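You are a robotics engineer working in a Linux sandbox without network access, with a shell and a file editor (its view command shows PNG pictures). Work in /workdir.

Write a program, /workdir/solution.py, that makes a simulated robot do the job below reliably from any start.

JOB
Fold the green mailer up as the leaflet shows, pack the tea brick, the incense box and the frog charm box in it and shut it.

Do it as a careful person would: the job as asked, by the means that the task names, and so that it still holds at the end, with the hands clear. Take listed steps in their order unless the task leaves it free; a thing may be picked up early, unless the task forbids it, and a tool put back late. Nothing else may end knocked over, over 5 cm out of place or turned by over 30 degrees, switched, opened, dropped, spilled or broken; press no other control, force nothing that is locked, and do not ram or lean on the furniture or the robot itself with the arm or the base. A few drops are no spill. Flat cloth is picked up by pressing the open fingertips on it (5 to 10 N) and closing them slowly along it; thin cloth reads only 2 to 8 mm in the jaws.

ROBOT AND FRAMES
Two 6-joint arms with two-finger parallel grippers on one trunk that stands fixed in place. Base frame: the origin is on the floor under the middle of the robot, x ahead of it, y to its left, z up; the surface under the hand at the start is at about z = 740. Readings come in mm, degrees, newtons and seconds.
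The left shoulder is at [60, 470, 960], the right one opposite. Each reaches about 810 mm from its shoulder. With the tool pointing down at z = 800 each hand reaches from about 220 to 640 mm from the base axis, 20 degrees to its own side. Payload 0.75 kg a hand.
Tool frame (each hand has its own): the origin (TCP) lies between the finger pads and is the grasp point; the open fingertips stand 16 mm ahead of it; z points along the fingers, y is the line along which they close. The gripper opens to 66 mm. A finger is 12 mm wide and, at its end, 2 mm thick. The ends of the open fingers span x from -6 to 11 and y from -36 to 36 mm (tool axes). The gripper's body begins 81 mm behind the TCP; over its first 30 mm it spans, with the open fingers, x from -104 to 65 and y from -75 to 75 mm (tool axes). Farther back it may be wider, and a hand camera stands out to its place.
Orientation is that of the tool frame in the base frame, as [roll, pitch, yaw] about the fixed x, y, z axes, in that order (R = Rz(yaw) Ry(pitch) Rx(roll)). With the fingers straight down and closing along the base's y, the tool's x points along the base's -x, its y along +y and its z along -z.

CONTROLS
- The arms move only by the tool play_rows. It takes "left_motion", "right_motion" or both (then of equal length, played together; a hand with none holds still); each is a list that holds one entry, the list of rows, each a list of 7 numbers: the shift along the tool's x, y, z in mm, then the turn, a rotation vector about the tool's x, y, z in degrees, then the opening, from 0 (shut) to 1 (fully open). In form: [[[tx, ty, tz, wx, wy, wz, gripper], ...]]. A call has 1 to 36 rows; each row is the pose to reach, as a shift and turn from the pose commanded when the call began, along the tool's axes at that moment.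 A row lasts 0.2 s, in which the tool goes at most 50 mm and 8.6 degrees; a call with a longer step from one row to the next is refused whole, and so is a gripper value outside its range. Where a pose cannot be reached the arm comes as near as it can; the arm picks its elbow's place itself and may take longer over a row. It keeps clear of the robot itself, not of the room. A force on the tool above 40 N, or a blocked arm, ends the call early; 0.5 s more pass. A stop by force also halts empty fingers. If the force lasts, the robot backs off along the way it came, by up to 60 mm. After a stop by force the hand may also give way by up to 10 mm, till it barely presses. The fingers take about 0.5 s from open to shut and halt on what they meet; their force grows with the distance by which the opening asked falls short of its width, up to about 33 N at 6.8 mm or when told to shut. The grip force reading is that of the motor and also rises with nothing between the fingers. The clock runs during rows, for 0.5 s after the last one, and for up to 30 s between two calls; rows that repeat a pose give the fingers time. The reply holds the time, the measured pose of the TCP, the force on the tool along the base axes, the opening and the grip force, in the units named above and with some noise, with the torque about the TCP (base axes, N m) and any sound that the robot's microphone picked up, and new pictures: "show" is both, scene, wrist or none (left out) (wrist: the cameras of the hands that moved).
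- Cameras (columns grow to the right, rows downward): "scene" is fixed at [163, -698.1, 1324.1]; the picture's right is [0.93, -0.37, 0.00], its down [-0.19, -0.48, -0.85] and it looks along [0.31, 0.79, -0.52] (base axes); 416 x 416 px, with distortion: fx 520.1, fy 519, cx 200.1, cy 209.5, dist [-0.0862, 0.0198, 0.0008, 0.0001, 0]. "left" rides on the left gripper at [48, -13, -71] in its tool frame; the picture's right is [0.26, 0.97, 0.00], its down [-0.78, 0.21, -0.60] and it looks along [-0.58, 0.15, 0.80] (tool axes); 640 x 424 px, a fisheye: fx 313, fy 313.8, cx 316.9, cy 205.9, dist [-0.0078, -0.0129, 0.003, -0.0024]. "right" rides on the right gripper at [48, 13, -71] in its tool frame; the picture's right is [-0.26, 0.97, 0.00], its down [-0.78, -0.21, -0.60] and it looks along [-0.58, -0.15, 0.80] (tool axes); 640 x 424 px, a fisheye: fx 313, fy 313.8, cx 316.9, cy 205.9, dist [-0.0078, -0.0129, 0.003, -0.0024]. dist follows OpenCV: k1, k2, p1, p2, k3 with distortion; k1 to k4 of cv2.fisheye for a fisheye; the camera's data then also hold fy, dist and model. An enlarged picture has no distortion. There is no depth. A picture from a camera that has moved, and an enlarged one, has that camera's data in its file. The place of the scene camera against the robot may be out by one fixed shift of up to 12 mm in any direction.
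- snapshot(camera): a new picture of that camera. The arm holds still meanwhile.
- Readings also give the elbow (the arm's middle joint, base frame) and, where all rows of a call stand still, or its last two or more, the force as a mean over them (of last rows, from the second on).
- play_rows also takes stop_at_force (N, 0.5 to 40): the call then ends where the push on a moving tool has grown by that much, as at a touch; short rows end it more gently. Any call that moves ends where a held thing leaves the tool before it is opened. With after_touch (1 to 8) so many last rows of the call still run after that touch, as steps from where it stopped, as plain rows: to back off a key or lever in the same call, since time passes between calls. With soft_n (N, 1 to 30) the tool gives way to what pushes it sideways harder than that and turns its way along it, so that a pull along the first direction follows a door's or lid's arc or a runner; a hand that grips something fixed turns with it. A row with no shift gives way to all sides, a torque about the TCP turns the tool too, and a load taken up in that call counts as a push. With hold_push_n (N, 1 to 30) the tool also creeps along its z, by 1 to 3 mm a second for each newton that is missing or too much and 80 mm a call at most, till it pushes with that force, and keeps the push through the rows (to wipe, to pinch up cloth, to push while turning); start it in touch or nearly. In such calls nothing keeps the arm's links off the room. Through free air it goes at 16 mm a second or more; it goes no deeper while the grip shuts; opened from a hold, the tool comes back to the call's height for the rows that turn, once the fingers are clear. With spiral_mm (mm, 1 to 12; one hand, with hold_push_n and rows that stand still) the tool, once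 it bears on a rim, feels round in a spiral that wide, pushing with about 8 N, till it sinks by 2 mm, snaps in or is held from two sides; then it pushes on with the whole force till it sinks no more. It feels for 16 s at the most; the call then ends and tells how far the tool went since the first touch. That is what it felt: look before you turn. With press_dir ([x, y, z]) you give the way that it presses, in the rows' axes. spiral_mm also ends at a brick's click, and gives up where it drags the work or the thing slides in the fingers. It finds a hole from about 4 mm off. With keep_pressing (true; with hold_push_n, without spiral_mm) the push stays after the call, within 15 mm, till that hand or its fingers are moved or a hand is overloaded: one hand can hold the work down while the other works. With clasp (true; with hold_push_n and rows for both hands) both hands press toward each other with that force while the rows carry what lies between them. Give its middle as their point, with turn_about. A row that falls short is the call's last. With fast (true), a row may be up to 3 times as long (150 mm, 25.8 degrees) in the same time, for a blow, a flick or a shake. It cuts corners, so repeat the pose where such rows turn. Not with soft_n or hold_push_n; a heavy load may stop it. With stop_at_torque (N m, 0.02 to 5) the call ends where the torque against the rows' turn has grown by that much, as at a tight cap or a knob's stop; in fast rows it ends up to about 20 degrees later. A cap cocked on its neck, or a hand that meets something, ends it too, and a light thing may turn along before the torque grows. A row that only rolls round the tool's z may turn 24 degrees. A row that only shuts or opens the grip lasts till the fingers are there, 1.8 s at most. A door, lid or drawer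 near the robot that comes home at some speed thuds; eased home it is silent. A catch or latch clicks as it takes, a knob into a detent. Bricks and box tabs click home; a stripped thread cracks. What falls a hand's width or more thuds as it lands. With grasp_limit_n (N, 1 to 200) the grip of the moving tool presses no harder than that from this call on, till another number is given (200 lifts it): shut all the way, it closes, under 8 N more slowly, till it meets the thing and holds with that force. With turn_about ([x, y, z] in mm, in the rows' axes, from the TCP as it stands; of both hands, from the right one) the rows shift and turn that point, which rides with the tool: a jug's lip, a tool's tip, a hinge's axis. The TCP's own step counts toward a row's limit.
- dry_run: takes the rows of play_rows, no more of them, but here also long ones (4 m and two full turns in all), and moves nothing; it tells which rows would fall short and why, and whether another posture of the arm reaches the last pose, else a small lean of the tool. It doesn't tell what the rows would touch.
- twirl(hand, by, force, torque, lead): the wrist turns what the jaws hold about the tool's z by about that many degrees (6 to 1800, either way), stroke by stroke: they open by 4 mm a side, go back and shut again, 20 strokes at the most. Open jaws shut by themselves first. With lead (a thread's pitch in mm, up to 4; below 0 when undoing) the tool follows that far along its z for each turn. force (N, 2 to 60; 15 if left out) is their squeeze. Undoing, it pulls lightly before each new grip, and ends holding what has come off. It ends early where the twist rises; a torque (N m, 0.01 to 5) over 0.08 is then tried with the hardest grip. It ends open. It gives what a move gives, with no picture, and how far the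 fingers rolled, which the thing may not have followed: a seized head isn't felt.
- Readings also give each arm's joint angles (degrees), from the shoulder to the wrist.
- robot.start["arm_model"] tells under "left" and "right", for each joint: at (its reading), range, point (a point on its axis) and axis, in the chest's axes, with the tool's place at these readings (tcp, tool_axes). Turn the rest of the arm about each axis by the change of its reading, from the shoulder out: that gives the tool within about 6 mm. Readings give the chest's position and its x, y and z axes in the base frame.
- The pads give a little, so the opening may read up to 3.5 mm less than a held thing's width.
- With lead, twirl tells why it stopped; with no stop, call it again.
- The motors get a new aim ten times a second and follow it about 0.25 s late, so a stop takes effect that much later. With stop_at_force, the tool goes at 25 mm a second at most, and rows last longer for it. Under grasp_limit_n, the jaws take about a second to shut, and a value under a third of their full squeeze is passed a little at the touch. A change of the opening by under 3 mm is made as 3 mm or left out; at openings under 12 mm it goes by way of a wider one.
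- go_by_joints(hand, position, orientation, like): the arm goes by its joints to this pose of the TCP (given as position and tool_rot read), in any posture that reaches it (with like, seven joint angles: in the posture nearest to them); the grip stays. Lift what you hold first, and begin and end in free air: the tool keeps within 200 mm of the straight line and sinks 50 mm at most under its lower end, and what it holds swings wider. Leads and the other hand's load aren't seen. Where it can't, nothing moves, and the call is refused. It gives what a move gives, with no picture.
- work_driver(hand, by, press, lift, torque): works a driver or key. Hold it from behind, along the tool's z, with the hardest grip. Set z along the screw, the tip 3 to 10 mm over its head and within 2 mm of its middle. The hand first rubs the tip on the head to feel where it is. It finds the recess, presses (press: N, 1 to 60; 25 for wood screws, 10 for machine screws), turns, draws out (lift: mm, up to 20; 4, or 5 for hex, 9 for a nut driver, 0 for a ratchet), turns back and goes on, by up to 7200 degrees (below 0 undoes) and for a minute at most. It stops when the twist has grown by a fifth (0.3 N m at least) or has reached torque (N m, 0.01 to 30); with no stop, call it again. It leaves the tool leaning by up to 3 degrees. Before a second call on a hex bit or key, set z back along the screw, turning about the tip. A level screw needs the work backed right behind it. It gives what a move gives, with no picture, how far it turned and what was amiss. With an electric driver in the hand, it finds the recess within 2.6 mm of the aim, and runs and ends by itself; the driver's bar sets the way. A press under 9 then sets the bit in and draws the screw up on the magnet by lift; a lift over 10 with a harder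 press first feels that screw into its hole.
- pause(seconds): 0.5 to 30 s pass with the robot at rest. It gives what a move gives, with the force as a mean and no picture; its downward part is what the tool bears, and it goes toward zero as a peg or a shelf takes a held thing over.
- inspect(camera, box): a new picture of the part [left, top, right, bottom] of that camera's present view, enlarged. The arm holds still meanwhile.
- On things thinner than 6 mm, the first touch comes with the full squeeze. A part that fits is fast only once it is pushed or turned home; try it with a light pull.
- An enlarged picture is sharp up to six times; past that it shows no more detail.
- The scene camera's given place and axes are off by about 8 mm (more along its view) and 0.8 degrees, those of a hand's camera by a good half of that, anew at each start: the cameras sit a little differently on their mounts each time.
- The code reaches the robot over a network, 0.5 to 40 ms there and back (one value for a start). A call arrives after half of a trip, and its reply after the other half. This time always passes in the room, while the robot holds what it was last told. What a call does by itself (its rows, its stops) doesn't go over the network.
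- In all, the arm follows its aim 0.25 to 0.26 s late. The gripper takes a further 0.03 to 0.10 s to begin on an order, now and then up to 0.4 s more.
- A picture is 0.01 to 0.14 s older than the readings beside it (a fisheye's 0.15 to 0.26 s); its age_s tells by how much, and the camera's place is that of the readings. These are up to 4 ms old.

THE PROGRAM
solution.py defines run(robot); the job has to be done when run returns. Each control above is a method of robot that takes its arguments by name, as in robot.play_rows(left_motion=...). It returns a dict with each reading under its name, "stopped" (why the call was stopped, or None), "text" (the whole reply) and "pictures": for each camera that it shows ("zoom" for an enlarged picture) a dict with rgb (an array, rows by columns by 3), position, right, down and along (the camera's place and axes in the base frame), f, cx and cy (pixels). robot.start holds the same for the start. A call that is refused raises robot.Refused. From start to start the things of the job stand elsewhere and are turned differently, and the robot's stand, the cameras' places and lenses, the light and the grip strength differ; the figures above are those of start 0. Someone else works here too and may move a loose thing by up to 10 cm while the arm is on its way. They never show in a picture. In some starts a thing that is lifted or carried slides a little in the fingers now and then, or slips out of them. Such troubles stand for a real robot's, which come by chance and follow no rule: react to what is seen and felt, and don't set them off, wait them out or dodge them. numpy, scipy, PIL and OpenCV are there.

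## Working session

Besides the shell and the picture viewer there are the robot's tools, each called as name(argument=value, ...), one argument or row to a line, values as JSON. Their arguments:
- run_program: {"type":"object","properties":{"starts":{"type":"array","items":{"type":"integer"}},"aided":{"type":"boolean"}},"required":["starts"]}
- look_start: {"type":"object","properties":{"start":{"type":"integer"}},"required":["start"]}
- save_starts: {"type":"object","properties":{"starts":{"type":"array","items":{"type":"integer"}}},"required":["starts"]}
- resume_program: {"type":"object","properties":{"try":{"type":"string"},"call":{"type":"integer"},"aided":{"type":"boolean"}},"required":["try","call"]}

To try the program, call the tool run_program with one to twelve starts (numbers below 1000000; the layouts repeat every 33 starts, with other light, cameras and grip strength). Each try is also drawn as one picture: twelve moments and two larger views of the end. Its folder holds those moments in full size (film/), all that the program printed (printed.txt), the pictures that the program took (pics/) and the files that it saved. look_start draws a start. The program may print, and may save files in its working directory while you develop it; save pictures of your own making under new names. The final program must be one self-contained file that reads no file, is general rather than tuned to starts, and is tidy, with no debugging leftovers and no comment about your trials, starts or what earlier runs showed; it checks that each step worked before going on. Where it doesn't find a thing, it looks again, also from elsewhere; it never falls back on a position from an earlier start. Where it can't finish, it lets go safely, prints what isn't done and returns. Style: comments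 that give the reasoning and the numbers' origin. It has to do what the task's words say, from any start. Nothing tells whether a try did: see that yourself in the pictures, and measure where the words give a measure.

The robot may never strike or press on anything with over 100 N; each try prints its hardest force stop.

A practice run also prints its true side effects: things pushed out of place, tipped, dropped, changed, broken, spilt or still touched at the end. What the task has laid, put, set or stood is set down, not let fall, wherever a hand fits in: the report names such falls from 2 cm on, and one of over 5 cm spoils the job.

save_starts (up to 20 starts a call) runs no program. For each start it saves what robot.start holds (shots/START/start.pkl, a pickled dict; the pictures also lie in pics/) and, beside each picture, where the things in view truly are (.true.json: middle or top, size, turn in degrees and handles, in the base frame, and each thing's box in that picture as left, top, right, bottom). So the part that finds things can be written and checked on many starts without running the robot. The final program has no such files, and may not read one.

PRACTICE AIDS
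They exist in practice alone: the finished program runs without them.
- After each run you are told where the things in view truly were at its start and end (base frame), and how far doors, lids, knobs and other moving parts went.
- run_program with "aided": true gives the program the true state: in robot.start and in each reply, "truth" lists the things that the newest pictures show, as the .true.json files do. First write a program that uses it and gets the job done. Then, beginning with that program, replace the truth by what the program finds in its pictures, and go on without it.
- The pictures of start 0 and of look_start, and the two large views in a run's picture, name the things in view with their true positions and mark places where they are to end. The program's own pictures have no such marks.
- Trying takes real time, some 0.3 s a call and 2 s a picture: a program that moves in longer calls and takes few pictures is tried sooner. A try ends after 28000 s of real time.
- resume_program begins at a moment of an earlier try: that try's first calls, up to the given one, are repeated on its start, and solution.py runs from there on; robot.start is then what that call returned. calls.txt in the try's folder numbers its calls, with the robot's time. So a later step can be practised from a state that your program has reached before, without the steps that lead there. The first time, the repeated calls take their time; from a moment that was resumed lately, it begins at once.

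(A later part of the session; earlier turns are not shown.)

```bash
cd /workdir/src; cat > t5.py <<'E'
def close_look(b,target):
    a=b.own
    for look,lx,ly,off in((180,-50,0,(-70,0,35)),(90,-50,0,(-70,0,35)),(0,-40,0,(-70,0,45))):
        pose=Pose(vec(*target)+vec(*off),upright(look,lx,ly),1)
        if b.is_free(a,[pose],3): break
    b.approach(a,[pose]); b.zoom(a,vec(*target),40)
def cycle(b,pose,force,tag):
    o=b.other
    if b.T: b.mailer=b.truth()
    b.go(o,pose.moved(12*UP),speed=8); b.go(o,pose,speed=3); z0=b.where(o).at[2]; b.press(o,force)
    b.go(o,*[b.aim(o)]*8); w=b.where(o).at; F=b.frame.T@o.force
    p=b.aim(o).moved(push=NONE); b.go(o,p); b.go(o,p.moved(10*UP),speed=3)
    t=b.T['green mailer']['tilt'] if b.T else 0
    b.say(tag,force,'z0 %.1f'%z0,'at',fm(w,1),'F',fm(F),'tilt',t,b.changes() if b.T else '')
    if t>1.2: close_look(b,b.where(o).at); raise SystemExit
def trial(b):
    b.face(1); o=b.other; b.report=lambda *a:None
    if not b.T:
        b.mailer=Mailer(409,8,4,{'front':90,'back':90,'lid':0,'tuck':15,**{(w,s):90 for w in('front ear','back ear','side','top','inner') for s in(1,-1)}})
    try:
        for lean in(75,82):
            P=lambda y:Pose((-5,y,73.5),upright(90,0,-lean),.5)
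            b.approach(o,[P(-83).moved(vec(0,-20,40)),P(-83)])
            for y in(-81,-83,-85,-87): cycle(b,P(y),29,f'open {lean} {y}')
            b.go(o,P(-83).moved(vec(0,-20,40)))
        P=lambda y:Pose((-5,y,70.5),upright(180,0,-62))
        b.approach(o,[P(-83).moved(vec(0,-20,40)),P(-83)])
        for f in(16,20,24,29):
            for y in(-81,-83,-85): cycle(b,P(y),f,f'shut 62 {y}')
    except SystemExit: pass
E
V=1 OMP_NUM_THREADS=1 python3 dry.py t5.py | tail -3; ST="104_start34@make_sides" ./mk.sh t5.py
```

```text
shut 62 -83 29 z0 70.5 at -5.0 -83.0 70.5 F 0 0 29 tilt 0 
shut 62 -85 29 z0 70.5 at -5.0 -85.0 70.5 F 0 0 29 tilt 0 
layout 22  ok cpu 1 sim 239 calls 126104_start34@make_sides 504
```

resume_program(
  try="104_start34",
  call=504,
  aided=true,
)

```text
start 34: the program ran to its end; ended at 1681 s after 93 calls; force stops 0; side effects: post box right roll is still touched; picture: runs/107_start34/film.png
truly, at the start (base frame, mm): green mailer middle [355.0, 115.0, 741.0], turned -117.0 degrees; tea brick middle [559.0, 344.0, 748.0], turned 152.0 degrees; green mailer inside top [358.0, 113.0, 743.0], turned -117.0 degrees; incense box middle [499.0, -146.0, 748.0], turned -55.0 degrees; frog charm box middle [588.0, -175.0, 748.0], turned -116.0 degrees; green mailer right inner wall middle [267.0, -59.0, 741.0], turned to -0.0 degrees (shut 90.0, open 0.0); green mailer right wall top middle [284.0, -27.0, 741.0], turned to -0.0 degrees (shut 90.0, open 0.0); green mailer right back ear middle [380.0, -18.0, 741.0], turned to 0.0 degrees (shut 90.0, open 0.0); green mailer right outer wall middle [300.0, 6.0, 741.0], turned to -0.0 degrees (shut 90.0, open 0.0); green mailer front wall middle [280.0, 153.0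, 741.0], turned to 0.0 degrees (shut 90.0, open 0.0); green mailer right lid wing middle [457.0, -50.0, 741.0], turned to 0.0 degrees (shut 90.0, open 0.0); green mailer left front ear middle [329.0, 248.0, 741.0], turned to -0.0 degrees (shut 90.0, open 0.0); green mailer left outer wall middle [410.0, 224.0, 741.0], turned to -0.0 degrees (shut 90.0, open 0.0); green mailer right front ear middle [233.0, 56.0, 741.0], turned to -0.0 degrees (shut 90.0, open 0.0); green mailer back wall middle [430.0, 77.0, 741.0], turned to -0.0 degrees (shut 90.0, open 0.0); green mailer left wall top middle [426.0, 257.0, 741.0], turned to -0.0 degrees (shut 90.0, open 0.0)
truly, at the end (base frame, mm): green mailer middle [409.0, 0.0, 747.0], turned -86.0 degrees; tea brick middle [559.0, 344.0, 748.0], turned 152.0 degrees; green mailer inside top [413.0, 1.0, 748.0], turned -86.0 degrees; incense box middle [504.0, -288.0, 748.0], turned 1.0 degrees; frog charm box middle [291.0, -265.0, 748.0], turned -89.0 degrees; green mailer right wall top middle [415.0, -81.0, 819.0], turned to 90.7 degrees (shut 90.0, open 0.0); green mailer right outer wall middle [415.0, -86.0, 786.0], turned to 89.6 degrees (shut 90.0, open 0.0); green mailer right inner wall middle [415.0, -79.0, 786.0], turned to 88.7 degrees (shut 90.0, open 0.0); green mailer right front ear middle [387.0, -85.0, 784.0], turned to 89.4 degrees (shut 90.0, open 0.0); green mailer right lid wing middle [466.0, -90.0, 868.0], turned to 1.2 degrees (shut 90.0, open 0.0); green mailer front wall middle [359.0, -1.0, 780.0], turned to 89.9 degrees (shut 90.0, open 0.0); green mailer lid middle [460.0, 11.0, 863.0], turned to 0.6 degrees (shut 90.0, open 0.0); green mailer back wall middle [460.0, 6.0, 780.0], turned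 to 89.5 degrees (shut 90.0, open 0.0); green mailer tuck flap middle [456.0, 15.0, 941.0], turned to 6.0 degrees (shut 90.0, open 0.0); green mailer left wall top middle [403.0, 89.0, 808.0], turned to 94.3 degrees (shut 90.0, open 0.0); green mailer left inner wall middle [403.0, 83.0, 776.0], turned to 85.1 degrees (shut 90.0, open 0.0)
truly, parts that move: green mailer right inner wall turns from 90 (shut) to 0 (open) degrees: -0 at the start, -0 to 88.7 on the way, 88.7 at the end; green mailer right wall top turns from 90 (shut) to 0 (open) degrees: -0 at the start, -0 to 95.4 on the way, 90.7 at the end; green mailer right back ear turns from 90 (shut) to 0 (open) degrees: 0 at the start, 0 to 0 on the way, 0 at the end; green mailer right outer wall turns from 90 (shut) to 0 (open) degrees: -0 at the start, -0 to 90 on the way, 89.6 at the end; green mailer front wall turns from 90 (shut) to 0 (open) degrees: 0 at the start, 0 to 89.9 on the way, 89.9 at the end; green mailer right lid wing turns from 90 (shut) to 0 (open) degrees: 0 at the start, 0 to 1.2 on the way, 1.2 at the end; green mailer left front ear turns from 90 (shut) to 0 (open) degrees: -0 at the start, -0 to -0 on the way, -0 at the end; green mailer left outer wall turns from 90 (shut) to 0 (open) degrees: -0 at the start, -0 to 89.6 on the way, 89.6 at the end
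END 597 1681.5
```

```bash
cd /workdir; cut -c1-120 runs/107_start34/trace.txt; ls runs/107_start34/pics | tail -3; cp $(ls runs/107_start34/pics/*zoom*.png | tail -1) tmp/s.png
```

```text
511 open 75 -81 29 z0 74.7 at -6.7 -80.6 74.2 F 4 2 27 tilt 0 
517 open 75 -83 29 z0 75.2 at -5.5 -82.3 74.1 F 4 1 27 tilt 0 
523 open 75 -85 29 z0 75.5 at -7.1 -84.0 74.2 F -0 2 28 tilt 0 
529 open 75 -87 29 z0 75.7 at -5.9 -85.5 74.7 F 0 2 28 tilt 0 
537 open 82 -81 29 z0 75.5 at -5.4 -81.0 75.0 F -0 -0 29 tilt 0 
543 open 82 -83 29 z0 75.5 at -5.4 -84.0 75.0 F 3 1 28 tilt 0 
549 open 82 -85 29 z0 75.5 at -5.6 -84.3 74.8 F 4 2 27 tilt 0 
555 open 82 -87 29 z0 75.8 at -4.7 -85.9 75.0 F -2 -1 28 tilt 0 
564 shut 62 -81 16 z0 69.9 at -5.6 -81.2 69.7 F 1 -0 14 tilt 0 
570 shut 62 -83 16 z0 71.2 at -6.3 -83.0 69.9 F -1 1 14 tilt 0 
576 shut 62 -85 16 z0 71.8 at -4.7 -84.4 70.1 F 1 1 14 tilt 0 
582 shut 62 -81 20 z0 70.0 at -6.3 -81.6 69.7 F 1 2 19 tilt 0 
588 shut 62 -83 20 z0 70.7 at -6.0 -82.4 69.7 F 0 -2 20 tilt 0 
594 shut 62 -85 20 z0 70.9 at -5.5 -84.4 69.9 F 3 0 17 tilt 3 T-=91 I-=89
563_right.png
658_zoom.json
658_zoom.png
```

View /workdir/tmp/s.png

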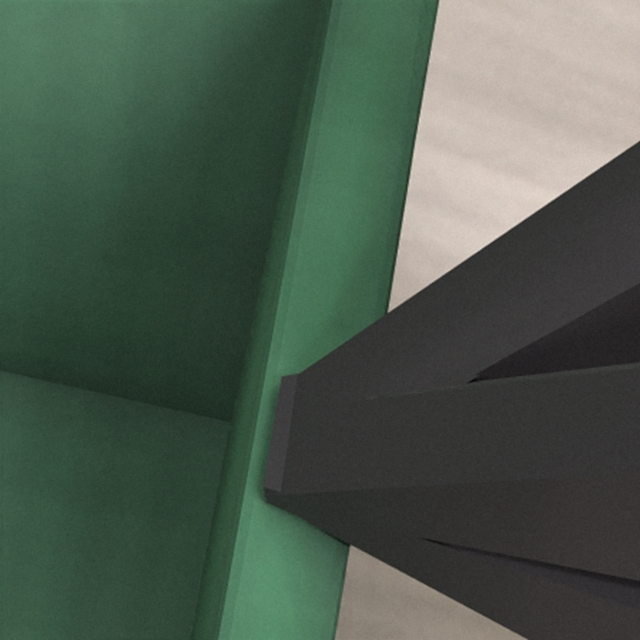

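```bash
cd /workdir/src; python3 - <<'E'
exec(open('/workdir/dev/ed.py').read())
cut('c_card.py',"# A fingertip that presses on a rolled","\n\ndef both(","")
rep('e_move.py',"""        options, stances = [], itertools.product(range(0, 360, 30), (0, 12, 24, 34, 42), range(0, 360, 30))
        if points is FAR_RIM:
            stances = [(look + way, RIM_LEAN, way - 90) for look in (0, 180) for way in (0, -15, 15, -30, 30)]
        for yaw, lean, way in stances:
""","""        options = []
        for yaw, lean, way in itertools.product(range(0, 360, 30), (0, 12, 24, 34, 42), range(0, 360, 30)):
""")
rep('e_move.py',"pose = Pose(vec(*point, CARD)[:3], axes)","pose = Pose((*point, CARD), axes)")
rep('g_fold.py',"vec(*points[0], CARD)[:3]","vec(*points[0], CARD)")
rep('g_fold.py',"norm(held.at[:2] - point[:2]) < 12","norm(held.at - (*point, CARD)) < 12")
rep('g_fold.py',"""            down = [pose.moved(height * (UP if points is FAR_RIM else -pose.axes[:, 2])) for height in (50, 12, 0)]
            down[0] = down[0].moved(-30 * pose.axes[:, 2] * (points is FAR_RIM))
""","""            down = [pose.moved(-height * pose.axes[:, 2]) for height in (50, 12, 0)]
""")
rep('g_fold.py',"""                self.approach(self.other, down)
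                self.go(self.other, down[1], speed=10)
                self.go(self.other, down[2], speed=2)
                self.press(self.other, force)
""","""                self.bear_down(self.other, down, force)
""")
rep('g_fold.py',"""    def check_hold(self""","""    def bear_down(self, arm, down, force):
        \"\"\"Comes down through three poses, the last part slowly, and presses.\"\"\"
        self.approach(arm, down)
        self.go(arm, down[1], speed=10)
        self.go(arm, down[2], speed=2)
        self.press(arm, force)

    @staticmethod
    def on_rim(side):
        \"\"\"The half open hand laid across a rolled side wall, its tips 4 mm short of the lid. The fingers bear on the
        rim with their edges, since a slanting tip can sink into that narrow strip and stick.\"\"\"
        return Pose((-8, 83 * side, 75), upright(-90 * side, 0, 78 * side), .5)

    def check_hold(self""")
cut('g_fold.py',"    def slide(self","        self.go_both(*([s[0].moved(9",'''    def sliding_poses(self, side):
        """Poses in which a hand can press on its side of the mailer, each with its merit."""
        if side in self.locked:
            return [(0, self.on_rim(side))]
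        if self.fold('back') < 5:
            places, heading, per_lean = [(along, 115) for along in (0, 40, 85, 170)], -self.mailer.yaw, .1
        else:
            rise = np.cumsum([0] + [self.fold((name, side)) for name, _ in SIDE_CREASES])
            places = [(0, out) for out, creases in ((175, 3), (148, 1), (125, 1), (50, 0), (10, 0)) if rise[creases] < 5]
            heading, per_lean = 0, 0
        return [((out - along) / 100 + per_lean * lean, Pose((along, out * side, CARD + 1), rz(heading) @ upright(look, ahead, lean * side)))
                for (along, out), look, lean, ahead in itertools.product(places, range(0, 360, 30), (0, 12, 24), (0, -12))]

    def slide(self, x, y, yaw):
        """Both hands press on the mailer and slide it to a new place. They turn with it unless it is flat."""
        self.hands_off()
        self.face(1)
        step, spin = self.frame.T @ (vec(x, y, TABLE) - self.mailer.origin), wrap(yaw - self.mailer.yaw)
        shares = np.r_[0, steps(0, 1, 1 / max(norm(step) / 8, abs(spin) / 2.5, 1))]
        twist, strokes = spin * (self.fold('back') >= 5), []
        for arm in (self.own, self.other):
            options, cloud = [], self.obstacles(arm)
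            for merit, pose in self.sliding_poses(arm.sign):
                stroke = [pose.moved(at=rz(spin * k) @ pose.at + step * k, axes=rz(twist * k) @ pose.axes) for k in shares]
                moments = [self.to_base(stroke[k]) for k in (0, len(stroke) // 2, -1)]
                room = min(28, *(max(map(arm.ease, arm.postures(*at)), default=0) for at in moments))
                if room > 15:
                    # The blank may overhang the table's near edge, so it is pressed only where it is sure to lie.
                    room = min(room, hand_distance(*moments[0], pose.grip, cloud[cloud[:, 2] > TABLE + pose.at[2] + 4]) + 12,
                               *(min(deck_distance(hand_points(*at, 0)), at[0][0] - TABLE_EDGE + 5) for at in moments))
                if room > 15:
                    options.append((room + merit, stroke))
            for _, stroke in sorted(options, key=lambda option: -option[0]):
                path = [stroke[0].moved(10 * UP - 50 * stroke[0].axes[:, 2]), *stroke]
                if self.rehearse(arm, path)[0] > 15 and self.is_free(arm, [path[0], path[1].moved(8 * UP)], 3):
                    break
            else:
                raise Trouble('the mailer lies out of reach')
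            self.report('slide', stroke[0].at, stroke[0].axes[:, 2])
            strokes.append(stroke)
            self.approach(arm, path)
''')
rep('h_shut.py',"""    def fold_wing(self, top):""","""    def hold_rim(self):
        \"\"\"The other hand pins the box by the far side wall. Returns points on that hand.\"\"\"
        arm, pose = self.other, self.on_rim(-1)
        if not arm.push.any() or norm(self.aim(arm).at - pose.at) > 8:
            self.hands_off()
            self.bear_down(arm, [pose.moved(vec(0, -35, 30)), pose.moved(12 * UP), pose], 22)
            self.check_hold()
        return hand_points(*arm.pose(arm.goal), arm.grip)

    def fold_wing(self, top):""")
rep('h_shut.py',"""        arm, wing = self.own, ('wing', 1)
""","""        arm, wing, holder = self.own, ('wing', 1), self.hold_rim()
""")
rep('h_shut.py',"""        push, leave = self.prepare(strokes, FAR_RIM, without=['lid', wing], force=22)
""","""        push, leave = self.ranked(arm, strokes, ['lid', wing], holder)[0]
        self.approach(arm, push + leave)
""")
rep('h_shut.py',"""        arm, lid, first = self.own, self.fold('lid'), self.fold('tuck') - 15
""","""        arm, holder = self.own, self.hold_rim()
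        lid, first = self.fold('lid'), self.fold('tuck') - 15
""")
cut('h_shut.py',"        carry, press = self.prepare(","        self.go(arm, *carry[:-8]","""        carry, press = self.ranked(arm, strokes, ['lid', 'tuck', 'front'], holder)[0]
        self.approach(arm, carry + press)
""")
E
sed -n '/^BASE_POINTS/,/^def both/p' c_card.py
export OMP_NUM_THREADS=1; (NOKEEP=1 M='*itertools.product((380,414),(-12,12),(-6,-.1,6))' V=0 python3 dry.py t4.py | cut -c1-160 > /workdir/tmp/a.txt &  sleep 1;  M='(430,0,0),(360,0,0),(400,30,12),(400,-30,-12),(410,0,-20),(440,-40,10)' V=0 python3 dry.py /workdir/tmp/t6.py | cut -c1-160 > /workdir/tmp/b.txt;  M=396,0,1 python3 dry.py t4.py | tail -14 >> /workdir/tmp/b.txt;  wait); cat /workdir/tmp/a.txt /workdir/tmp/b.txt | uniq | head -70
```

```text
BASE_POINTS = [(6, -40), (6, -20), (0, -40), (0, -20), (0, -55)]


def both(half):
layout 22 (380, -12, -6) ok cpu 5 sim 384 calls 107
layout 22 (380, -12, -0.1) ok cpu 5 sim 405 calls 110
layout 22 (380, -12, 6) ok cpu 5 sim 403 calls 110
layout 22 (380, 12, -6) ok cpu 5 sim 390 calls 107
layout 22 (380, 12, -0.1) ok cpu 5 sim 399 calls 110
layout 22 (380, 12, 6) ok cpu 4 sim 398 calls 110
layout 22 (414, -12, -6) ok cpu 4 sim 383 calls 105 folwing=21
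layout 22 (414, -12, -0.1) ok cpu 4 sim 397 calls 110
layout 22 (414, -12, 6) ok cpu 4 sim 390 calls 108 folwing=23
layout 22 (414, 12, -6) ok cpu 4 sim 378 calls 105 folwing=23
layout 22 (414, 12, -0.1) ok cpu 4 sim 389 calls 108 shulid=22
layout 22 (414, 12, 6) ok cpu 4 sim 392 calls 108 folwing=21
layout 22 (430, 0, 0) ok cpu 1 sim 69 calls 22
layout 22 (360, 0, 0) ok cpu 1 sim 73 calls 22
layout 22 (400, 30, 12) ok cpu 1 sim 75 calls 22
layout 22 (400, -30, -12) ok cpu 1 sim 75 calls 22
layout 22 (410, 0, -20) ok cpu 1 sim 72 calls 19
layout 22 (440, -40, 10) ok cpu 1 sim 78 calls 22
     press [ 0.  0. 22.]
     choose (90, 0, 70) 25.4
      ease/deck/hand/table/leaf/low y left [  20  118   50   35  134 -201] right [ 34 176  50  45  35   0]
# folding the wings -1 1 [1] t 298.8
# folding the wings 1 0 [0] t 298.8
     press [ 0.  0. 22.]
     choose (90, 0, 70) 25.4
      ease/deck/hand/table/leaf/low y left [  17  130   50   35   44 -221] right [  15  137   50   35  129 -202]
# folding the wings 1 1 [1] t 346.1
# shutting the lid 1 0 [0] t 346.1
     choose (-90, 0, 20, -10) 24.2
      ease/deck/hand/table/leaf/low y left [ 27  81  50 117 170   0] right [  17  110   50   35  100 -221]
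# shutting the lid 1 1 [1] t 397.0
layout 22 [396, 0, 1] ok cpu 5 sim 397 calls 110
```

```bash
cd /workdir/src; cat d_see.py
```

```text
# ---------------------------------------------------------------------------------------------------------------
# Seeing the mailer

def project(picture, points):
    """Pixels of points given in the base frame."""
    offset = np.atleast_2d(points) - picture['position']
    x, y, z = (offset @ picture[k] for k in ('right', 'down', 'along'))
    k = picture.get('dist')
    if picture.get('model') == 'fisheye':
        radius = np.hypot(x, y) + 1e-9
        angle = np.arctan2(radius, z)
        inner = np.minimum(angle, 1.3) ** 2  # the lens's polynomial means nothing outside the picture
        scale = angle * (1 + inner * (k[0] + inner * (k[1] + inner * (k[2] + inner * k[3])))) / radius
        u, v = x * scale, y * scale
    else:
        u, v = x / np.maximum(z, 1), y / np.maximum(z, 1)
        if k is not None:
            square = np.minimum(u * u + v * v, 1)
            scale = 1 + square * (k[0] + square * k[1])
            u, v = u * scale, v * scale
    return np.c_[picture['f'] * u + picture['cx'], picture.get('fy', picture['f']) * v + picture['cy']]


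def developed(picture):
    """The picture with more layers. The card's faces are green, and its cut edges are thin brown lines: `brown` is
    blind to grey and to that green. Brightness counts against the pale table, which fills much of any picture."""
    rgb = cv2.GaussianBlur(picture['rgb'].astype(np.float32), (0, 0), .7) + 6
    rgb /= np.percentile(rgb.mean(2), 85)
    green, bright, brown = 2 * rgb[..., 1] / (rgb[..., 0] + rgb[..., 2]) - 1, rgb.mean(2), rgb @ np.float32((.55, .45, -1))
    line = cv2.GaussianBlur(brown, (0, 0), .9) - cv2.GaussianBlur(brown, (0, 0), 3)
    line[cv2.dilate(cv2.morphologyEx(np.uint8(np.abs(brown) > .15), cv2.MORPH_OPEN, np.ones((6, 6))), np.ones((9, 9))) > 0] = 0
    # Votes for and against card being there. The dark hands and floor tell nothing, nor does print on the card.
    is_card = ((green > .25) & (bright > .12) & (brown < .15)) | (line > .02)
    _, patches, sizes, _ = cv2.connectedComponentsWithStats(np.uint8((bright > .48) & ~is_card), connectivity=4)
    votes = np.float32(is_card) - ((patches > 0) & (sizes[patches, cv2.CC_STAT_AREA] > 2500))
    votes, line_votes = (cv2.resize(layer, None, fx=.5, fy=.5) for layer in (votes, np.clip(line / .015 - 1, 0, 1)))
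    return dict(picture, colour=rgb, green=green, bright=bright, line=line, votes=votes, line_votes=line_votes,
                no_line=np.float32(cv2.dilate(line_votes, np.ones((5, 5))) < .1))


def sample(layer, pixels, outside=-1.):
    pixels = pixels.astype(np.float32)
    rows = pixels.reshape(-1, 1, 2) if pixels.ndim == 2 else pixels
    found = cv2.remap(layer, rows[..., 0], rows[..., 1], cv2.INTER_LINEAR, borderValue=outside)
    return found.reshape(pixels.shape[:-1])


def shifted(picture, change):
    spin = turn(change[3:])
    return dict(picture, position=picture['position'] + change[:3],
                **{k: spin @ picture[k] for k in ('right', 'down', 'along')})


def search_blank(pictures, cell=4):
    """The flat blank's rough place: the best match of its shape with the green seen on the table."""
    x, y = np.meshgrid(np.arange(-200, 960, cell), np.arange(-640, 640, cell), indexing='ij')
    ground = np.stack([x, y, np.full(x.shape, TABLE + CARD)], -1).reshape(-1, 3)
    votes = np.zeros(x.shape, np.float32)
    for picture in pictures:
        pixels = project(picture, ground).reshape(*x.shape, 2)
        votes += sample(picture['votes'], pixels / 2, 0)
    votes = np.clip(votes / 2, -1, 1)
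    half, best = 320 // cell, (-1e9,)
    for yaw in range(-180, 180, 3):
        shape = np.zeros((2 * half + 1,) * 2, np.float32)
        for panel in PANELS.values():
            cv2.fillPoly(shape, [np.int32((panel[3] @ rz(yaw).T)[:, 1::-1] / cell + half + .5)], 1)
        shape = 2 * shape - cv2.dilate(shape, np.ones((13, 13)))
        _, score, _, (column, row) = cv2.minMaxLoc(cv2.matchTemplate(votes, shape, cv2.TM_CCORR) / np.abs(shape).sum())
        best = max(best, (score, x[row + half, 0], y[0, column + half], yaw))
    return Mailer(*map(float, best[1:])), best[0]


def edge_samples(spacing=4):
    """Points along all the panels' edges on the flat blank: the panel's number, the point, the edge's direction."""
    found = []
    for number, (_, _, _, outline) in enumerate(PANELS.values()):
        for a, b in zip(outline, np.roll(outline, -1, 0)):
            length = norm(b - a)
            found += [(number, a + s * (b - a) / length, (b - a) / length)
                      for s in np.linspace(.5, length - .5, int(length / spacing) + 2)]
    return map(np.array, zip(*found))


def panel_map():
    """The flat blank drawn with two cells to the mm, each holding the number of its panel or -1."""
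    cells = np.full((1200, 1200), -1, np.int16)
    for number, (_, _, _, outline) in enumerate(PANELS.values()):
        cv2.fillPoly(cells, [np.int32(16 * (outline[:, 1::-1] + 300))], number, shift=3)
    return cells


def panel_at(points):
    cells = np.clip(2 * points[..., :2] + 600.5, 0, 1199).astype(int)
    return PANEL_MAP[cells[..., 0], cells[..., 1]]


PANEL_MAP = panel_map()
EDGE_PANELS, EDGE_POINTS, EDGE_WAYS = edge_samples()
EDGE_OUTWARD = np.cross(EDGE_WAYS, UP)
EDGE_IS_CUT = panel_at(EDGE_POINTS + EDGE_OUTWARD) < 0
EDGE_STARTS = np.flatnonzero(np.diff(EDGE_PANELS)) + 1


class Sight:
    """How a given mailer would look in a picture."""

    def __init__(self, picture, mailer):
        self.picture, placed = picture, mailer.placements()
        self.axes, self.shifts = (np.array([placed[name][k] for name in PANELS]) for k in (0, 1))

    def pixels(self, panels, flat):
        return project(self.picture, np.einsum('nij,nj->ni', self.axes[panels], flat) + self.shifts[panels])

    def drawn(self, outlines, scale):
        mask = np.zeros((np.array(self.picture['green'].shape) * scale).astype(int), np.float32)
        for outline in outlines:
            for corners in np.split(np.int32(((outline + .5) * scale - .5) * 8), EDGE_STARTS):
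                cv2.fillPoly(mask, [corners], 1, shift=3)
        return mask

    def cut_edges(self):
        """The samples of cut edges that face the camera and are not behind a panel."""
        eyes = np.einsum('pji,pj->pi', self.axes, self.picture['position'] - self.shifts)
        rays = eyes[EDGE_PANELS] - EDGE_POINTS
        facing = np.flatnonzero(EDGE_IS_CUT & ((rays * EDGE_OUTWARD).sum(1) > .4 * np.linalg.norm(rays, axis=1)))
        panels = EDGE_PANELS[facing]
        rays = -np.einsum('nij,nj->ni', self.axes[panels], rays[facing]) @ self.axes
        share = (CARD / 2 - eyes[:, 2:]) / (rays[..., 2] + 1e-9)
        hit = panel_at(eyes[:, None] + share[..., None] * rays) == np.arange(len(PANELS))[:, None]
        return facing[~(hit & (share > 0) & (share < .99)).any(0)]

    def silhouette(self):
        return self.drawn([self.pixels(EDGE_PANELS, EDGE_POINTS)], .5)

    def agreement(self):
        """About the number of pixels that speak for this mailer, less those against it."""
        at, picture = self.pixels(EDGE_PANELS, EDGE_POINTS), self.picture
        lines = np.zeros_like(picture['line_votes'])
        cells = np.int32(at[self.cut_edges()] / 2)
        cells = cells[((cells >= 0) & (cells < lines.shape[::-1])).all(1)]
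        lines[cells[:, 1], cells[:, 0]] = 1
        return 4 * (np.vdot(self.drawn([at], .5), picture['votes']) - np.vdot(lines, picture['no_line'])
                    + 2 * np.vdot(cv2.dilate(lines, np.ones((5, 5))), picture['line_votes']))

    def misfit(self):
        """The number of pixels that are table well within the model, or card that goes on well beyond it."""
        mask, votes = self.silhouette(), self.picture['votes']
        _, patches = cv2.connectedComponents(cv2.morphologyEx(np.uint8(votes > .5), cv2.MORPH_OPEN, np.ones((3, 3))))
        card = np.isin(patches, patches[(mask > 0) & (patches > 0)])
        wrong = (cv2.erode(mask, np.ones((3, 3))) > 0) & (votes < -.5) | (cv2.dilate(mask, np.ones((3, 3))) == 0) & card
        return 4 * int(cv2.morphologyEx(np.uint8(wrong), cv2.MORPH_OPEN, np.ones((3, 3))).sum())

    def other_green(self):
        """The parts of the picture with green that is not the mailer's, such as the leaflet's."""
        green = np.uint8((self.picture['votes'] > .5) & (cv2.dilate(self.silhouette(), np.ones((7, 7))) == 0))
        return cv2.dilate(cv2.morphologyEx(green, cv2.MORPH_OPEN, np.ones((3, 3))), np.ones((11, 11))) > 0

    def matches(self, span):
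        """Pairs points of the model's edges with the nearest edge in the picture, within `span` pixels across it.
        Gives panels, points on the flat blank, the pixels found and the edges' normals."""
        at = self.pixels(EDGE_PANELS, EDGE_POINTS)
        across = (self.pixels(EDGE_PANELS, EDGE_POINTS + EDGE_WAYS) - at)[:, ::-1] * (1, -1)
        across /= np.linalg.norm(across, axis=1)[:, None] + 1e-9
        faces = [EDGE_POINTS + side * CARD / 2 * UP for side in (1, -1)]
        outlines = [self.pixels(EDGE_PANELS, face) for face in faces]
        mask, walk, found = self.drawn([at, *outlines], 1), np.arange(-span - 3, span + 3.1, .5), []

        def add(chosen, flat, pixels, normals, strength_along):
            if len(chosen):
                strength = strength_along(pixels[chosen, None] + normals[chosen, None] * walk[:, None])
                a, b, c = strength[:, :-2], strength[:, 1:-1], strength[:, 2:]
                peaks = (b > a) & (b >= c) & (b > 1) & (b > .4 * strength.max(1)[:, None])
                where = walk[7:-7] + .25 * (a - c) / np.minimum(a + c - 2 * b, -1e-9)
                nearest = where[np.arange(len(chosen)), np.where(peaks, np.abs(where), 1e9).argmin(1)]
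                chosen, nearest = chosen[peaks.any(1)], nearest[peaks.any(1)]
                found.append((EDGE_PANELS[chosen], flat[chosen], pixels[chosen] + normals[chosen] * nearest[:, None], normals[chosen]))

        def step(line):
            """From card, green or brown, up to something paler that is not green."""
            green, bright, brown = (sample(self.picture[layer], line, 0) for layer in ('green', 'bright', 'line'))
            fits = ((green[:, :-12] > .25) | (brown[:, 3:-9] > .02)) & (green[:, 12:] < .15) & (bright[:, 12:] > .3)
            return fits * (bright[:, 8:-4] - bright[:, 4:-8]) / .06

        for (face, outline), way in itertools.product(zip(faces, outlines), (across, -across)):
            around = sample(mask, outline[:, None] + way[:, None] * vec(-2, 1.6, 4, 7)[:, None])
            add(np.flatnonzero((around[:, 0] > .5) & (np.abs(around[:, 1:]).max(1) < .25)), face, outline, way, step)
        add(self.cut_edges(), EDGE_POINTS, at, across, lambda line: sample(self.picture['line'], line, 0)[:, 6:-6] / .015)
        return [np.concatenate(parts) for parts in zip(*found)] or [np.zeros(0, int), np.zeros((0, 3)), *np.zeros((2, 0, 2))]

    def misses(self, matches):
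        panels, flat, found, normals = matches
        return ((self.pixels(panels, flat) - found) * normals).sum(1)


def robust_fit(misses, first, span):
    return least_squares(misses, first, loss='soft_l1' if span > 8 else 'cauchy', f_scale=max(.7, span / 6))


def fit_camera(picture, mailer, spans):
    """The shift and turn of the camera that lay the model on the blank, or None if nothing does."""
    change = np.zeros(6)
    for span in spans:
        matches = Sight(shifted(picture, change), mailer).matches(span)
        if len(matches[0]) < 80:
            return None
        fit = robust_fit(lambda c: np.r_[Sight(shifted(picture, c), mailer).misses(matches), c[:3] / 30, c[3:] / 8],
                         change, span)
        change = fit.x
    return change if np.median(np.abs(fit.fun)) < .4 else None


def fit_arms(views, mailer):
    """Finds the arms' errors and the blank's place from views (arm, joints, picture); returns the place and how
    many views of the worse arm agree with it."""
    arms = list({arm.name: arm for arm, _, _ in views}.values())
    # How large each error may be: the wrist sags most, and the foot is tied loosely since only the gap between
    # the two arms matters.
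    spread = np.tile([.5, .5, .5, 1.5, 3, .5, 8, 3, 2, 3, 3, 3, .5, .5, .5], len(arms))
    for spans in ((40, 25, 15, 8, 5, 3), (20, 10, 5, 3, 3)):
        changes = [fit_camera(arm.camera(picture, q), mailer, spans) for arm, q, picture in views]
        fitted = [(arm, q, picture, shifted(arm.camera(picture, q), change))
                  for (arm, q, picture), change in zip(views, changes) if change is not None]

        def misses(values):
            errors = dict(zip(arms, values[3:].reshape(-1, 15)))
            spin, origin = rz(values[2] - mailer.yaw), vec(*values[:2], TABLE)
            found = []
            for arm, q, picture, seen in fitted:
                camera = arm.camera(picture, q, errors[arm])
                found += [camera['position'] - origin - spin @ (seen['position'] - mailer.origin),
                          120 * sum(np.cross(spin @ seen[k], camera[k]) for k in ('right', 'down', 'along'))]
            return np.r_[np.ravel(found), values[3:] / spread]

        first = np.r_[mailer.x, mailer.y, mailer.yaw, np.ravel([arm.errors for arm in arms])]
        fit = least_squares(misses, first, loss='soft_l1')
        for arm, errors in zip(arms, fit.x[3:].reshape(-1, 15)):
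            arm.errors = errors
        mailer = Mailer(*fit.x[:3])
    agree = np.abs(fit.fun[:6 * len(fitted)]).reshape(-1, 6).max(1) < 4
    return mailer, min(sum(ok and view[0] is arm for ok, view in zip(agree, fitted)) for arm in arms)


def search_mailer(mailer, ranges, merit):
    """The mailer of most merit, found by changing one thing at a time: each crease through its range, alone or with
    the next one bent back by as much, and then the place."""
    def tried(best, changes):
        options = [best[1].changed(change) for change in changes]
        return max([best, *((merit(option), option) for option in options)], key=lambda option: option[0])

    best = merit(mailer), mailer
    for _ in range(3):
        before = best[0]
        for name, (low, high) in ranges.items():
            folds, angles = best[1].folds, np.arange(low, high, 5.)
            best = tried(best, [{name: a} for a in angles] + [
                {name: a, other: np.clip(folds[other] + folds[name] - a, *ranges[other])}
                for a in angles for other in FURTHER_CREASES.get(name, ()) if other in ranges])
        for step in (24, 12, 6, 3):
            was = None
            while was is not best:
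                was, best = best, tried(best, ({key: best[1].value(key) + way * step * unit} for way in (1, -1)
                                               for key, unit in (('x', 1), ('y', 1), ('yaw', .4))))
        if best[0] < before + 100:
            break
    return best[1]


def fit_mailer(pictures, mailer, spreads):
    """Lays the mailer's edges on those in the pictures. Each crease is held to its angle by its spread, and each
    camera to its place by what the calibration leaves: some 0.7 mm and 0.15 degrees."""
    spreads = {'x': 10, 'y': 10, 'yaw': 4, **spreads}
    first = np.r_[[mailer.value(key) for key in spreads], np.zeros(6 * len(pictures))]
    weights = 3 / np.r_[list(spreads.values()), np.tile([.7] * 3 + [.15] * 3, len(pictures))]

    def sights(values):
        moved = mailer.changed(dict(zip(spreads, values)))
        return [Sight(shifted(picture, change), moved) for picture, change in zip(pictures, values[len(spreads):].reshape(-1, 6))]

    values = first
    for span in (12, 8, 5, 3):
        matches = [sight.matches(span) for sight in sights(values)]
        for _ in range(2):
            def misses(v):
                return np.concatenate([sight.misses(pairs) for sight, pairs in zip(sights(v), matches)])
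            now = misses(values)
            slopes = np.array([(misses(values + step) - now) / .01 for step in .01 * np.eye(len(values))]).T
            trust = 1 / (1 + (now / (span / 3)) ** 2)
            values = values - np.linalg.solve(slopes.T * trust @ slopes + np.diag(weights ** 2),
                                              slopes.T @ (trust * now) + weights ** 2 * (values - first))
    return mailer.changed({key: np.clip(value, *fold_range(key)) if key in CREASES else value for key, value in zip(spreads, values)})


def track_mailer(pictures, guesses, creases):
    """The mailer in the pictures, and its misfit with them. A step has left it near one of the guesses, most likely
    the first. Only if none of that fits are the creases searched that they all agree on, and those not far."""
    worked = {name: fold_range(name) for name in creases if len({guess.folds[name] for guess in guesses}) > 1}
    others = {name: np.clip(guesses[0].folds[name] + vec(-45, 45), *fold_range(name)) for name in creases}

    def surprise(mailer, guess):
        off = {name: abs(mailer.folds[name] - guess.folds[name]) for name in CREASES}
        return 60 * (guess is not guesses[0]) + norm(mailer.origin - guess.origin) + sum(
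            min(3 * angle, 90) if name in worked else min(8 * angle, 200) for name, angle in off.items())

    def merit(mailer):
        return sum(Sight(picture, mailer).agreement() for picture in pictures) - min(surprise(mailer, guess) for guess in guesses)

    starts = guesses
    for ranges in (worked, {**others, **worked}):
        mailer = max((search_mailer(start, ranges, merit) for start in starts), key=merit)
        mailer = fit_mailer(pictures, mailer, {name: 12 if name in worked or mailer.folds[name] != guesses[0].folds[name] else 3
                                               for name in creases})
        misfit, starts = max(Sight(picture, mailer).misfit() for picture in pictures), [mailer]
        if misfit < 80:
            break
    return mailer, misfit


def hue_layer(picture, hue):
    """From 0 to 1, how much each pixel has of the hue, against the table. Ratios of colours hold in shadow too."""
    table = np.median(picture['colour'][np.abs(picture['bright'] - .9) < .15], axis=0)
    red, green, blue = np.moveaxis(np.log(picture['colour'] / table), 2, 0)
    amount, none, full = {'red': (np.minimum(red - green, red - blue) - np.maximum(green - blue - .3, 0), .12, .65),
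                          'green': (np.minimum(green - red, green - blue), 0, .3),
                          'purple': (np.minimum(blue - green, 3 * (red - green)), .08, .28),
                          'yellow': (np.minimum(red - blue, green - blue) - 2 * np.maximum(green - red - .15, 0), .3, .85)}[hue]
    return np.clip((amount - none) / (full - none), 0, 1)


def find_item(picture, item, around, reach):
    """The best match of the item's top with the picture, coarse to fine, within `reach` of a point on the surface that
    it lies on. Gives its worth (1 is perfect, 0 no better than bare table), place and yaw."""
    layers, at, yaw = {hue: hue_layer(picture, hue) for hue in item.hues if hue}, vec(*around), 0
    for cell, reach, turns in ((3, reach, range(0, 360, 12)), (1, 6, range(-8, 9, 2)), (.5, 1.5, np.arange(-1.5, 2, .5))):
        def soft(layer):
            return cv2.GaussianBlur(np.float32(layer), (0, 0), max(1.5 / cell, .8))
        half, shift, best = int(50 / cell), int(reach / cell), (-1e9,)
        x, y = cell * np.mgrid[-half - shift:half + shift + 1, -half - shift:half + shift + 1]
        pixels = project(picture, at + np.c_[x.ravel(), y.ravel(), np.full(x.size, item.size[2])]).reshape(*x.shape, 2)
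        seen = {hue: soft(sample(layer, pixels, 0)) for hue, layer in layers.items()}
        x, y = (grid[shift:-shift, shift:-shift] for grid in (x, y))
        for angle in yaw + vec(*turns):
            worth = 0
            for hue, (look, counts) in item.looks(x * cos(angle) + y * sin(angle), y * cos(angle) - x * sin(angle)).items():
                look = soft(look) * counts
                worth += (2 * cv2.matchTemplate(seen[hue], look, cv2.TM_CCORR)
                          - cv2.matchTemplate(seen[hue] ** 2, np.float32(counts), cv2.TM_CCORR)) / np.vdot(look, look)
            _, top, _, (column, row) = cv2.minMaxLoc(worth / len(seen))
            best = max(best, (top, row - shift, column - shift, angle))
        at, yaw = at + cell * vec(*best[1:3], 0), best[3]
    return best[0], at, yaw
```

```bash
cd /workdir/src; python3 - <<'E'
exec(open('/workdir/dev/ed.py').read())
rep('d_see.py',"""    starts = guesses
    for ranges in (worked, {**others, **worked}):
        mailer = max((search_mailer(start, ranges, merit) for start in starts), key=merit)
""","""    def elsewhere(mailer):
        shifts = itertools.product(range(-120, 121, 30), range(-120, 121, 30), range(-40, 41, 20))
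        return max((Mailer(mailer.x + x, mailer.y + y, mailer.yaw + yaw, mailer.folds) for x, y, yaw in shifts), key=merit)

    starts = guesses
    for ranges in (worked, {**others, **worked}):
        mailer = max((search_mailer(start, ranges, merit) for start in starts), key=merit)
""")
rep('d_see.py',"""        misfit, starts = max(Sight(picture, mailer).misfit() for picture in pictures), [mailer]
        if misfit < 80:
            break
""","""        # A model that lies on nothing at all has no misfit, but the real mailer fills thousands of pixels.
        misfit = max(2000 - merit(mailer), *(Sight(picture, mailer).misfit() for picture in pictures))
        if misfit < 80:
            break
        starts = [mailer, elsewhere(guesses[0])] if misfit > 500 else [mailer]
""")
rep('d_see.py',"""Only if none of that fits are the creases searched that they all agree on, and those not far.\"\"\"""",
"""Only if none of that fits are the creases searched that they all agree on, and the table around.\"\"\"""")
open('/workdir/src/h_shut.py','a').write('''    def press_lid(self):
        """Presses home a lid whose flaps have entered the box. Each press takes it some 7 mm further."""
        pose = Pose(self.spot('lid', vec(TUCK - 12, 0, 0)), upright(180, -self.LEAN))
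        self.hands_off()
        self.bear_down(self.own, [pose.moved(height * UP) for height in (40, 12, 0)], 18)
        for _ in range(4):
            self.press(self.own, 18)
        self.expect({'lid': 90})
        self.hands_off()

''')
rep('j_plan.py',"""(lambda _: self.shut(), self.bent_by(85, 'lid')))""","""(lambda _: self.shut(), self.bent_by(64, 'lid')),
                     (lambda _: self.press_lid(), self.bent_by(86, 'lid')))""")
open('/workdir/src/s_run.py','w').write('''def run(robot):
    job = Job(robot)
    to_do = [('finding the mailer', job.survey), ('finding the three boxes', job.find_items), ('making room', job.make_room),
             ('raising the front and back walls', job.raise_walls), ('folding the ears in', job.fold_ears),
             ('making the side walls', job.make_sides), ('packing the three boxes', job.pack), ('shutting the mailer', job.close_lid)]
    try:
        while to_do:
            to_do[0][1]()
            del to_do[0]
        print('The mailer is folded, packed and shut.')
    except Exception as error:  # whatever it was, the hands have to let go
        print(f'Gave up: {error}. Not done: {", ".join(what for what, _ in to_do)}.')
        try:
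            job.recover()
        except Exception as error:
            print(f'The hands are not clear: {error}.')
''')
E
tail -25 h_shut.py | head -16; cat > /workdir/dev/relook.py <<'E'
# relook.py run_start n... : repeats logged looks offline ('all' for every one, printing only odd ones)
exec(open('/workdir/dev/ds.py').read())
d=sys.argv[1]; L=pickle.load(open(f'/workdir/runs/{d}/log.pkl','rb'))
class R: start=L[0] if 'arm_model' in L[0] else pickle.load(open('/workdir/shots/14/start.pkl','rb'))
b=Job(R); low=1e9; ims=[]
for i,e in enumerate(L):
    k=e.get('look')
    if not k or not(sys.argv[2]=='all' or str(e['n']) in sys.argv[2:]): continue
    pics=[]
    for j,x in enumerate([x for x in L[:i+1] if x['control']=='snapshot'][::-1][:k['n']+k['extra']]):
        (name,p),=x['pictures'].items(); a=b.arms[1 if name=='left' else -1]; a.__dict__.update(x['arm'][a.sign]); p=a.camera(developed(p),a.q)
        if j<k['n']:
            c,og=k['watch'][a.sign]; p=shifted(p,c); p['votes'][og&(p['votes']>0)]=0
        pics.append(p)
    if sys.argv[2]=='all':
        ag=sum(Sight(p,Mailer(*k['est'])).agreement() for p in pics); low=min(low,ag)
        if ag<6000: print(e['n'],round(ag),k['n'],k['misfit'])
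        continue
    t=time.time(); m,mis=track_mailer(pics,[Mailer(*g) for g in k['guesses']],k['creases'])
    print(e['n'],'est',fm((m.x,m.y,m.yaw)),'was',fm(k['est'][:3]),'true',fm(k.get('true',[0]*3)[:3]),'mis',mis,'cpu %.1f'%(time.time()-t),*[f'{short(c)}={m.folds[c]:.0f}' for c in k['creases']])
    ims+=[wire(p,m) for p in pics]
if ims: sheet(ims,2,640)
else: print('lowest',low)
E
cd ..; export OMP_NUM_THREADS=1; python3 dev/relook.py 104_start40 all; python3 dev/relook.py 104_start34 all;  python3 dev/relook.py 104_start34 679; python3 dev/relook.py 105_start34 662
```

```text
        carry, press = self.ranked(arm, strokes, ['lid', 'tuck', 'front'], holder)[0]
        self.approach(arm, carry + press)
        self.go(arm, *carry[:-8], speed=10)
        self.peek('carried')
        self.go(arm, *carry[-8:], speed=10)
        self.peek('entered')
        self.go(arm, *press, speed=8)
        self.peek('down')
        for force in (12, 20):
            self.go(arm, *[press[-1].moved(push=-force * UP)] * 2)
        self.peek('pressed')
        self.expect({'lid': 90, 'tuck': 90})
        self.let_go(self.other)
        self.hands_off()

    def press_lid(self):
lowest 14188.112
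679 -437 2 0
lowest -437.0
679 est 564 -220 -58 was 829 10 -52 true 570 -232 -114 mis 5388 cpu 5.8 front=125 back=51 lid=96 tuck=100 W+=97 W-=95
662 est 379 -186 30 was 379 -186 30 true 377 -180 30 mis 0 cpu 2.8 front=89 back=91 lid=89 tuck=90 W+=43 W-=95
```

```bash
cd /workdir/src; export OMP_NUM_THREADS=1; (V=0 L=16,20 python3 dry.py t1.py | cut -c1-160 > /workdir/tmp/a.txt & sleep 1; V=0 L=24,30 python3 dry.py t1.py | cut -c1-160 > /workdir/tmp/b.txt; wait); cat /workdir/tmp/a.txt /workdir/tmp/b.txt; ./mk.sh t1.py; rm -rf ../dev/src_108; cp -r . ../dev/src_108; df -h /workdir | tail -1
```

```text
     aside tea brick [290. 290. 740.] 90.0
layout 16  ok cpu 36 sim 1542 calls 457
     aside tea brick [290. 290. 740.] 90.0
     aside incense box [ 490. -290.  740.] 90.0
     aside frog charm box [ 550. -220.  740.] 45.0
     aside regrip frog charm box
layout 20  ok cpu 38 sim 1633 calls 482
     aside frog charm box [ 290. -320.  740.] 90.0
layout 24  ok cpu 36 sim 1536 calls 457
     aside incense box [ 490. -290.  740.] 90.0
     aside regrip frog charm box
drag frog charm box -56 -32
layout 30  ok cpu 35 sim 1597 calls 473
/dev/vda        252G   13G   69G  16% /
```

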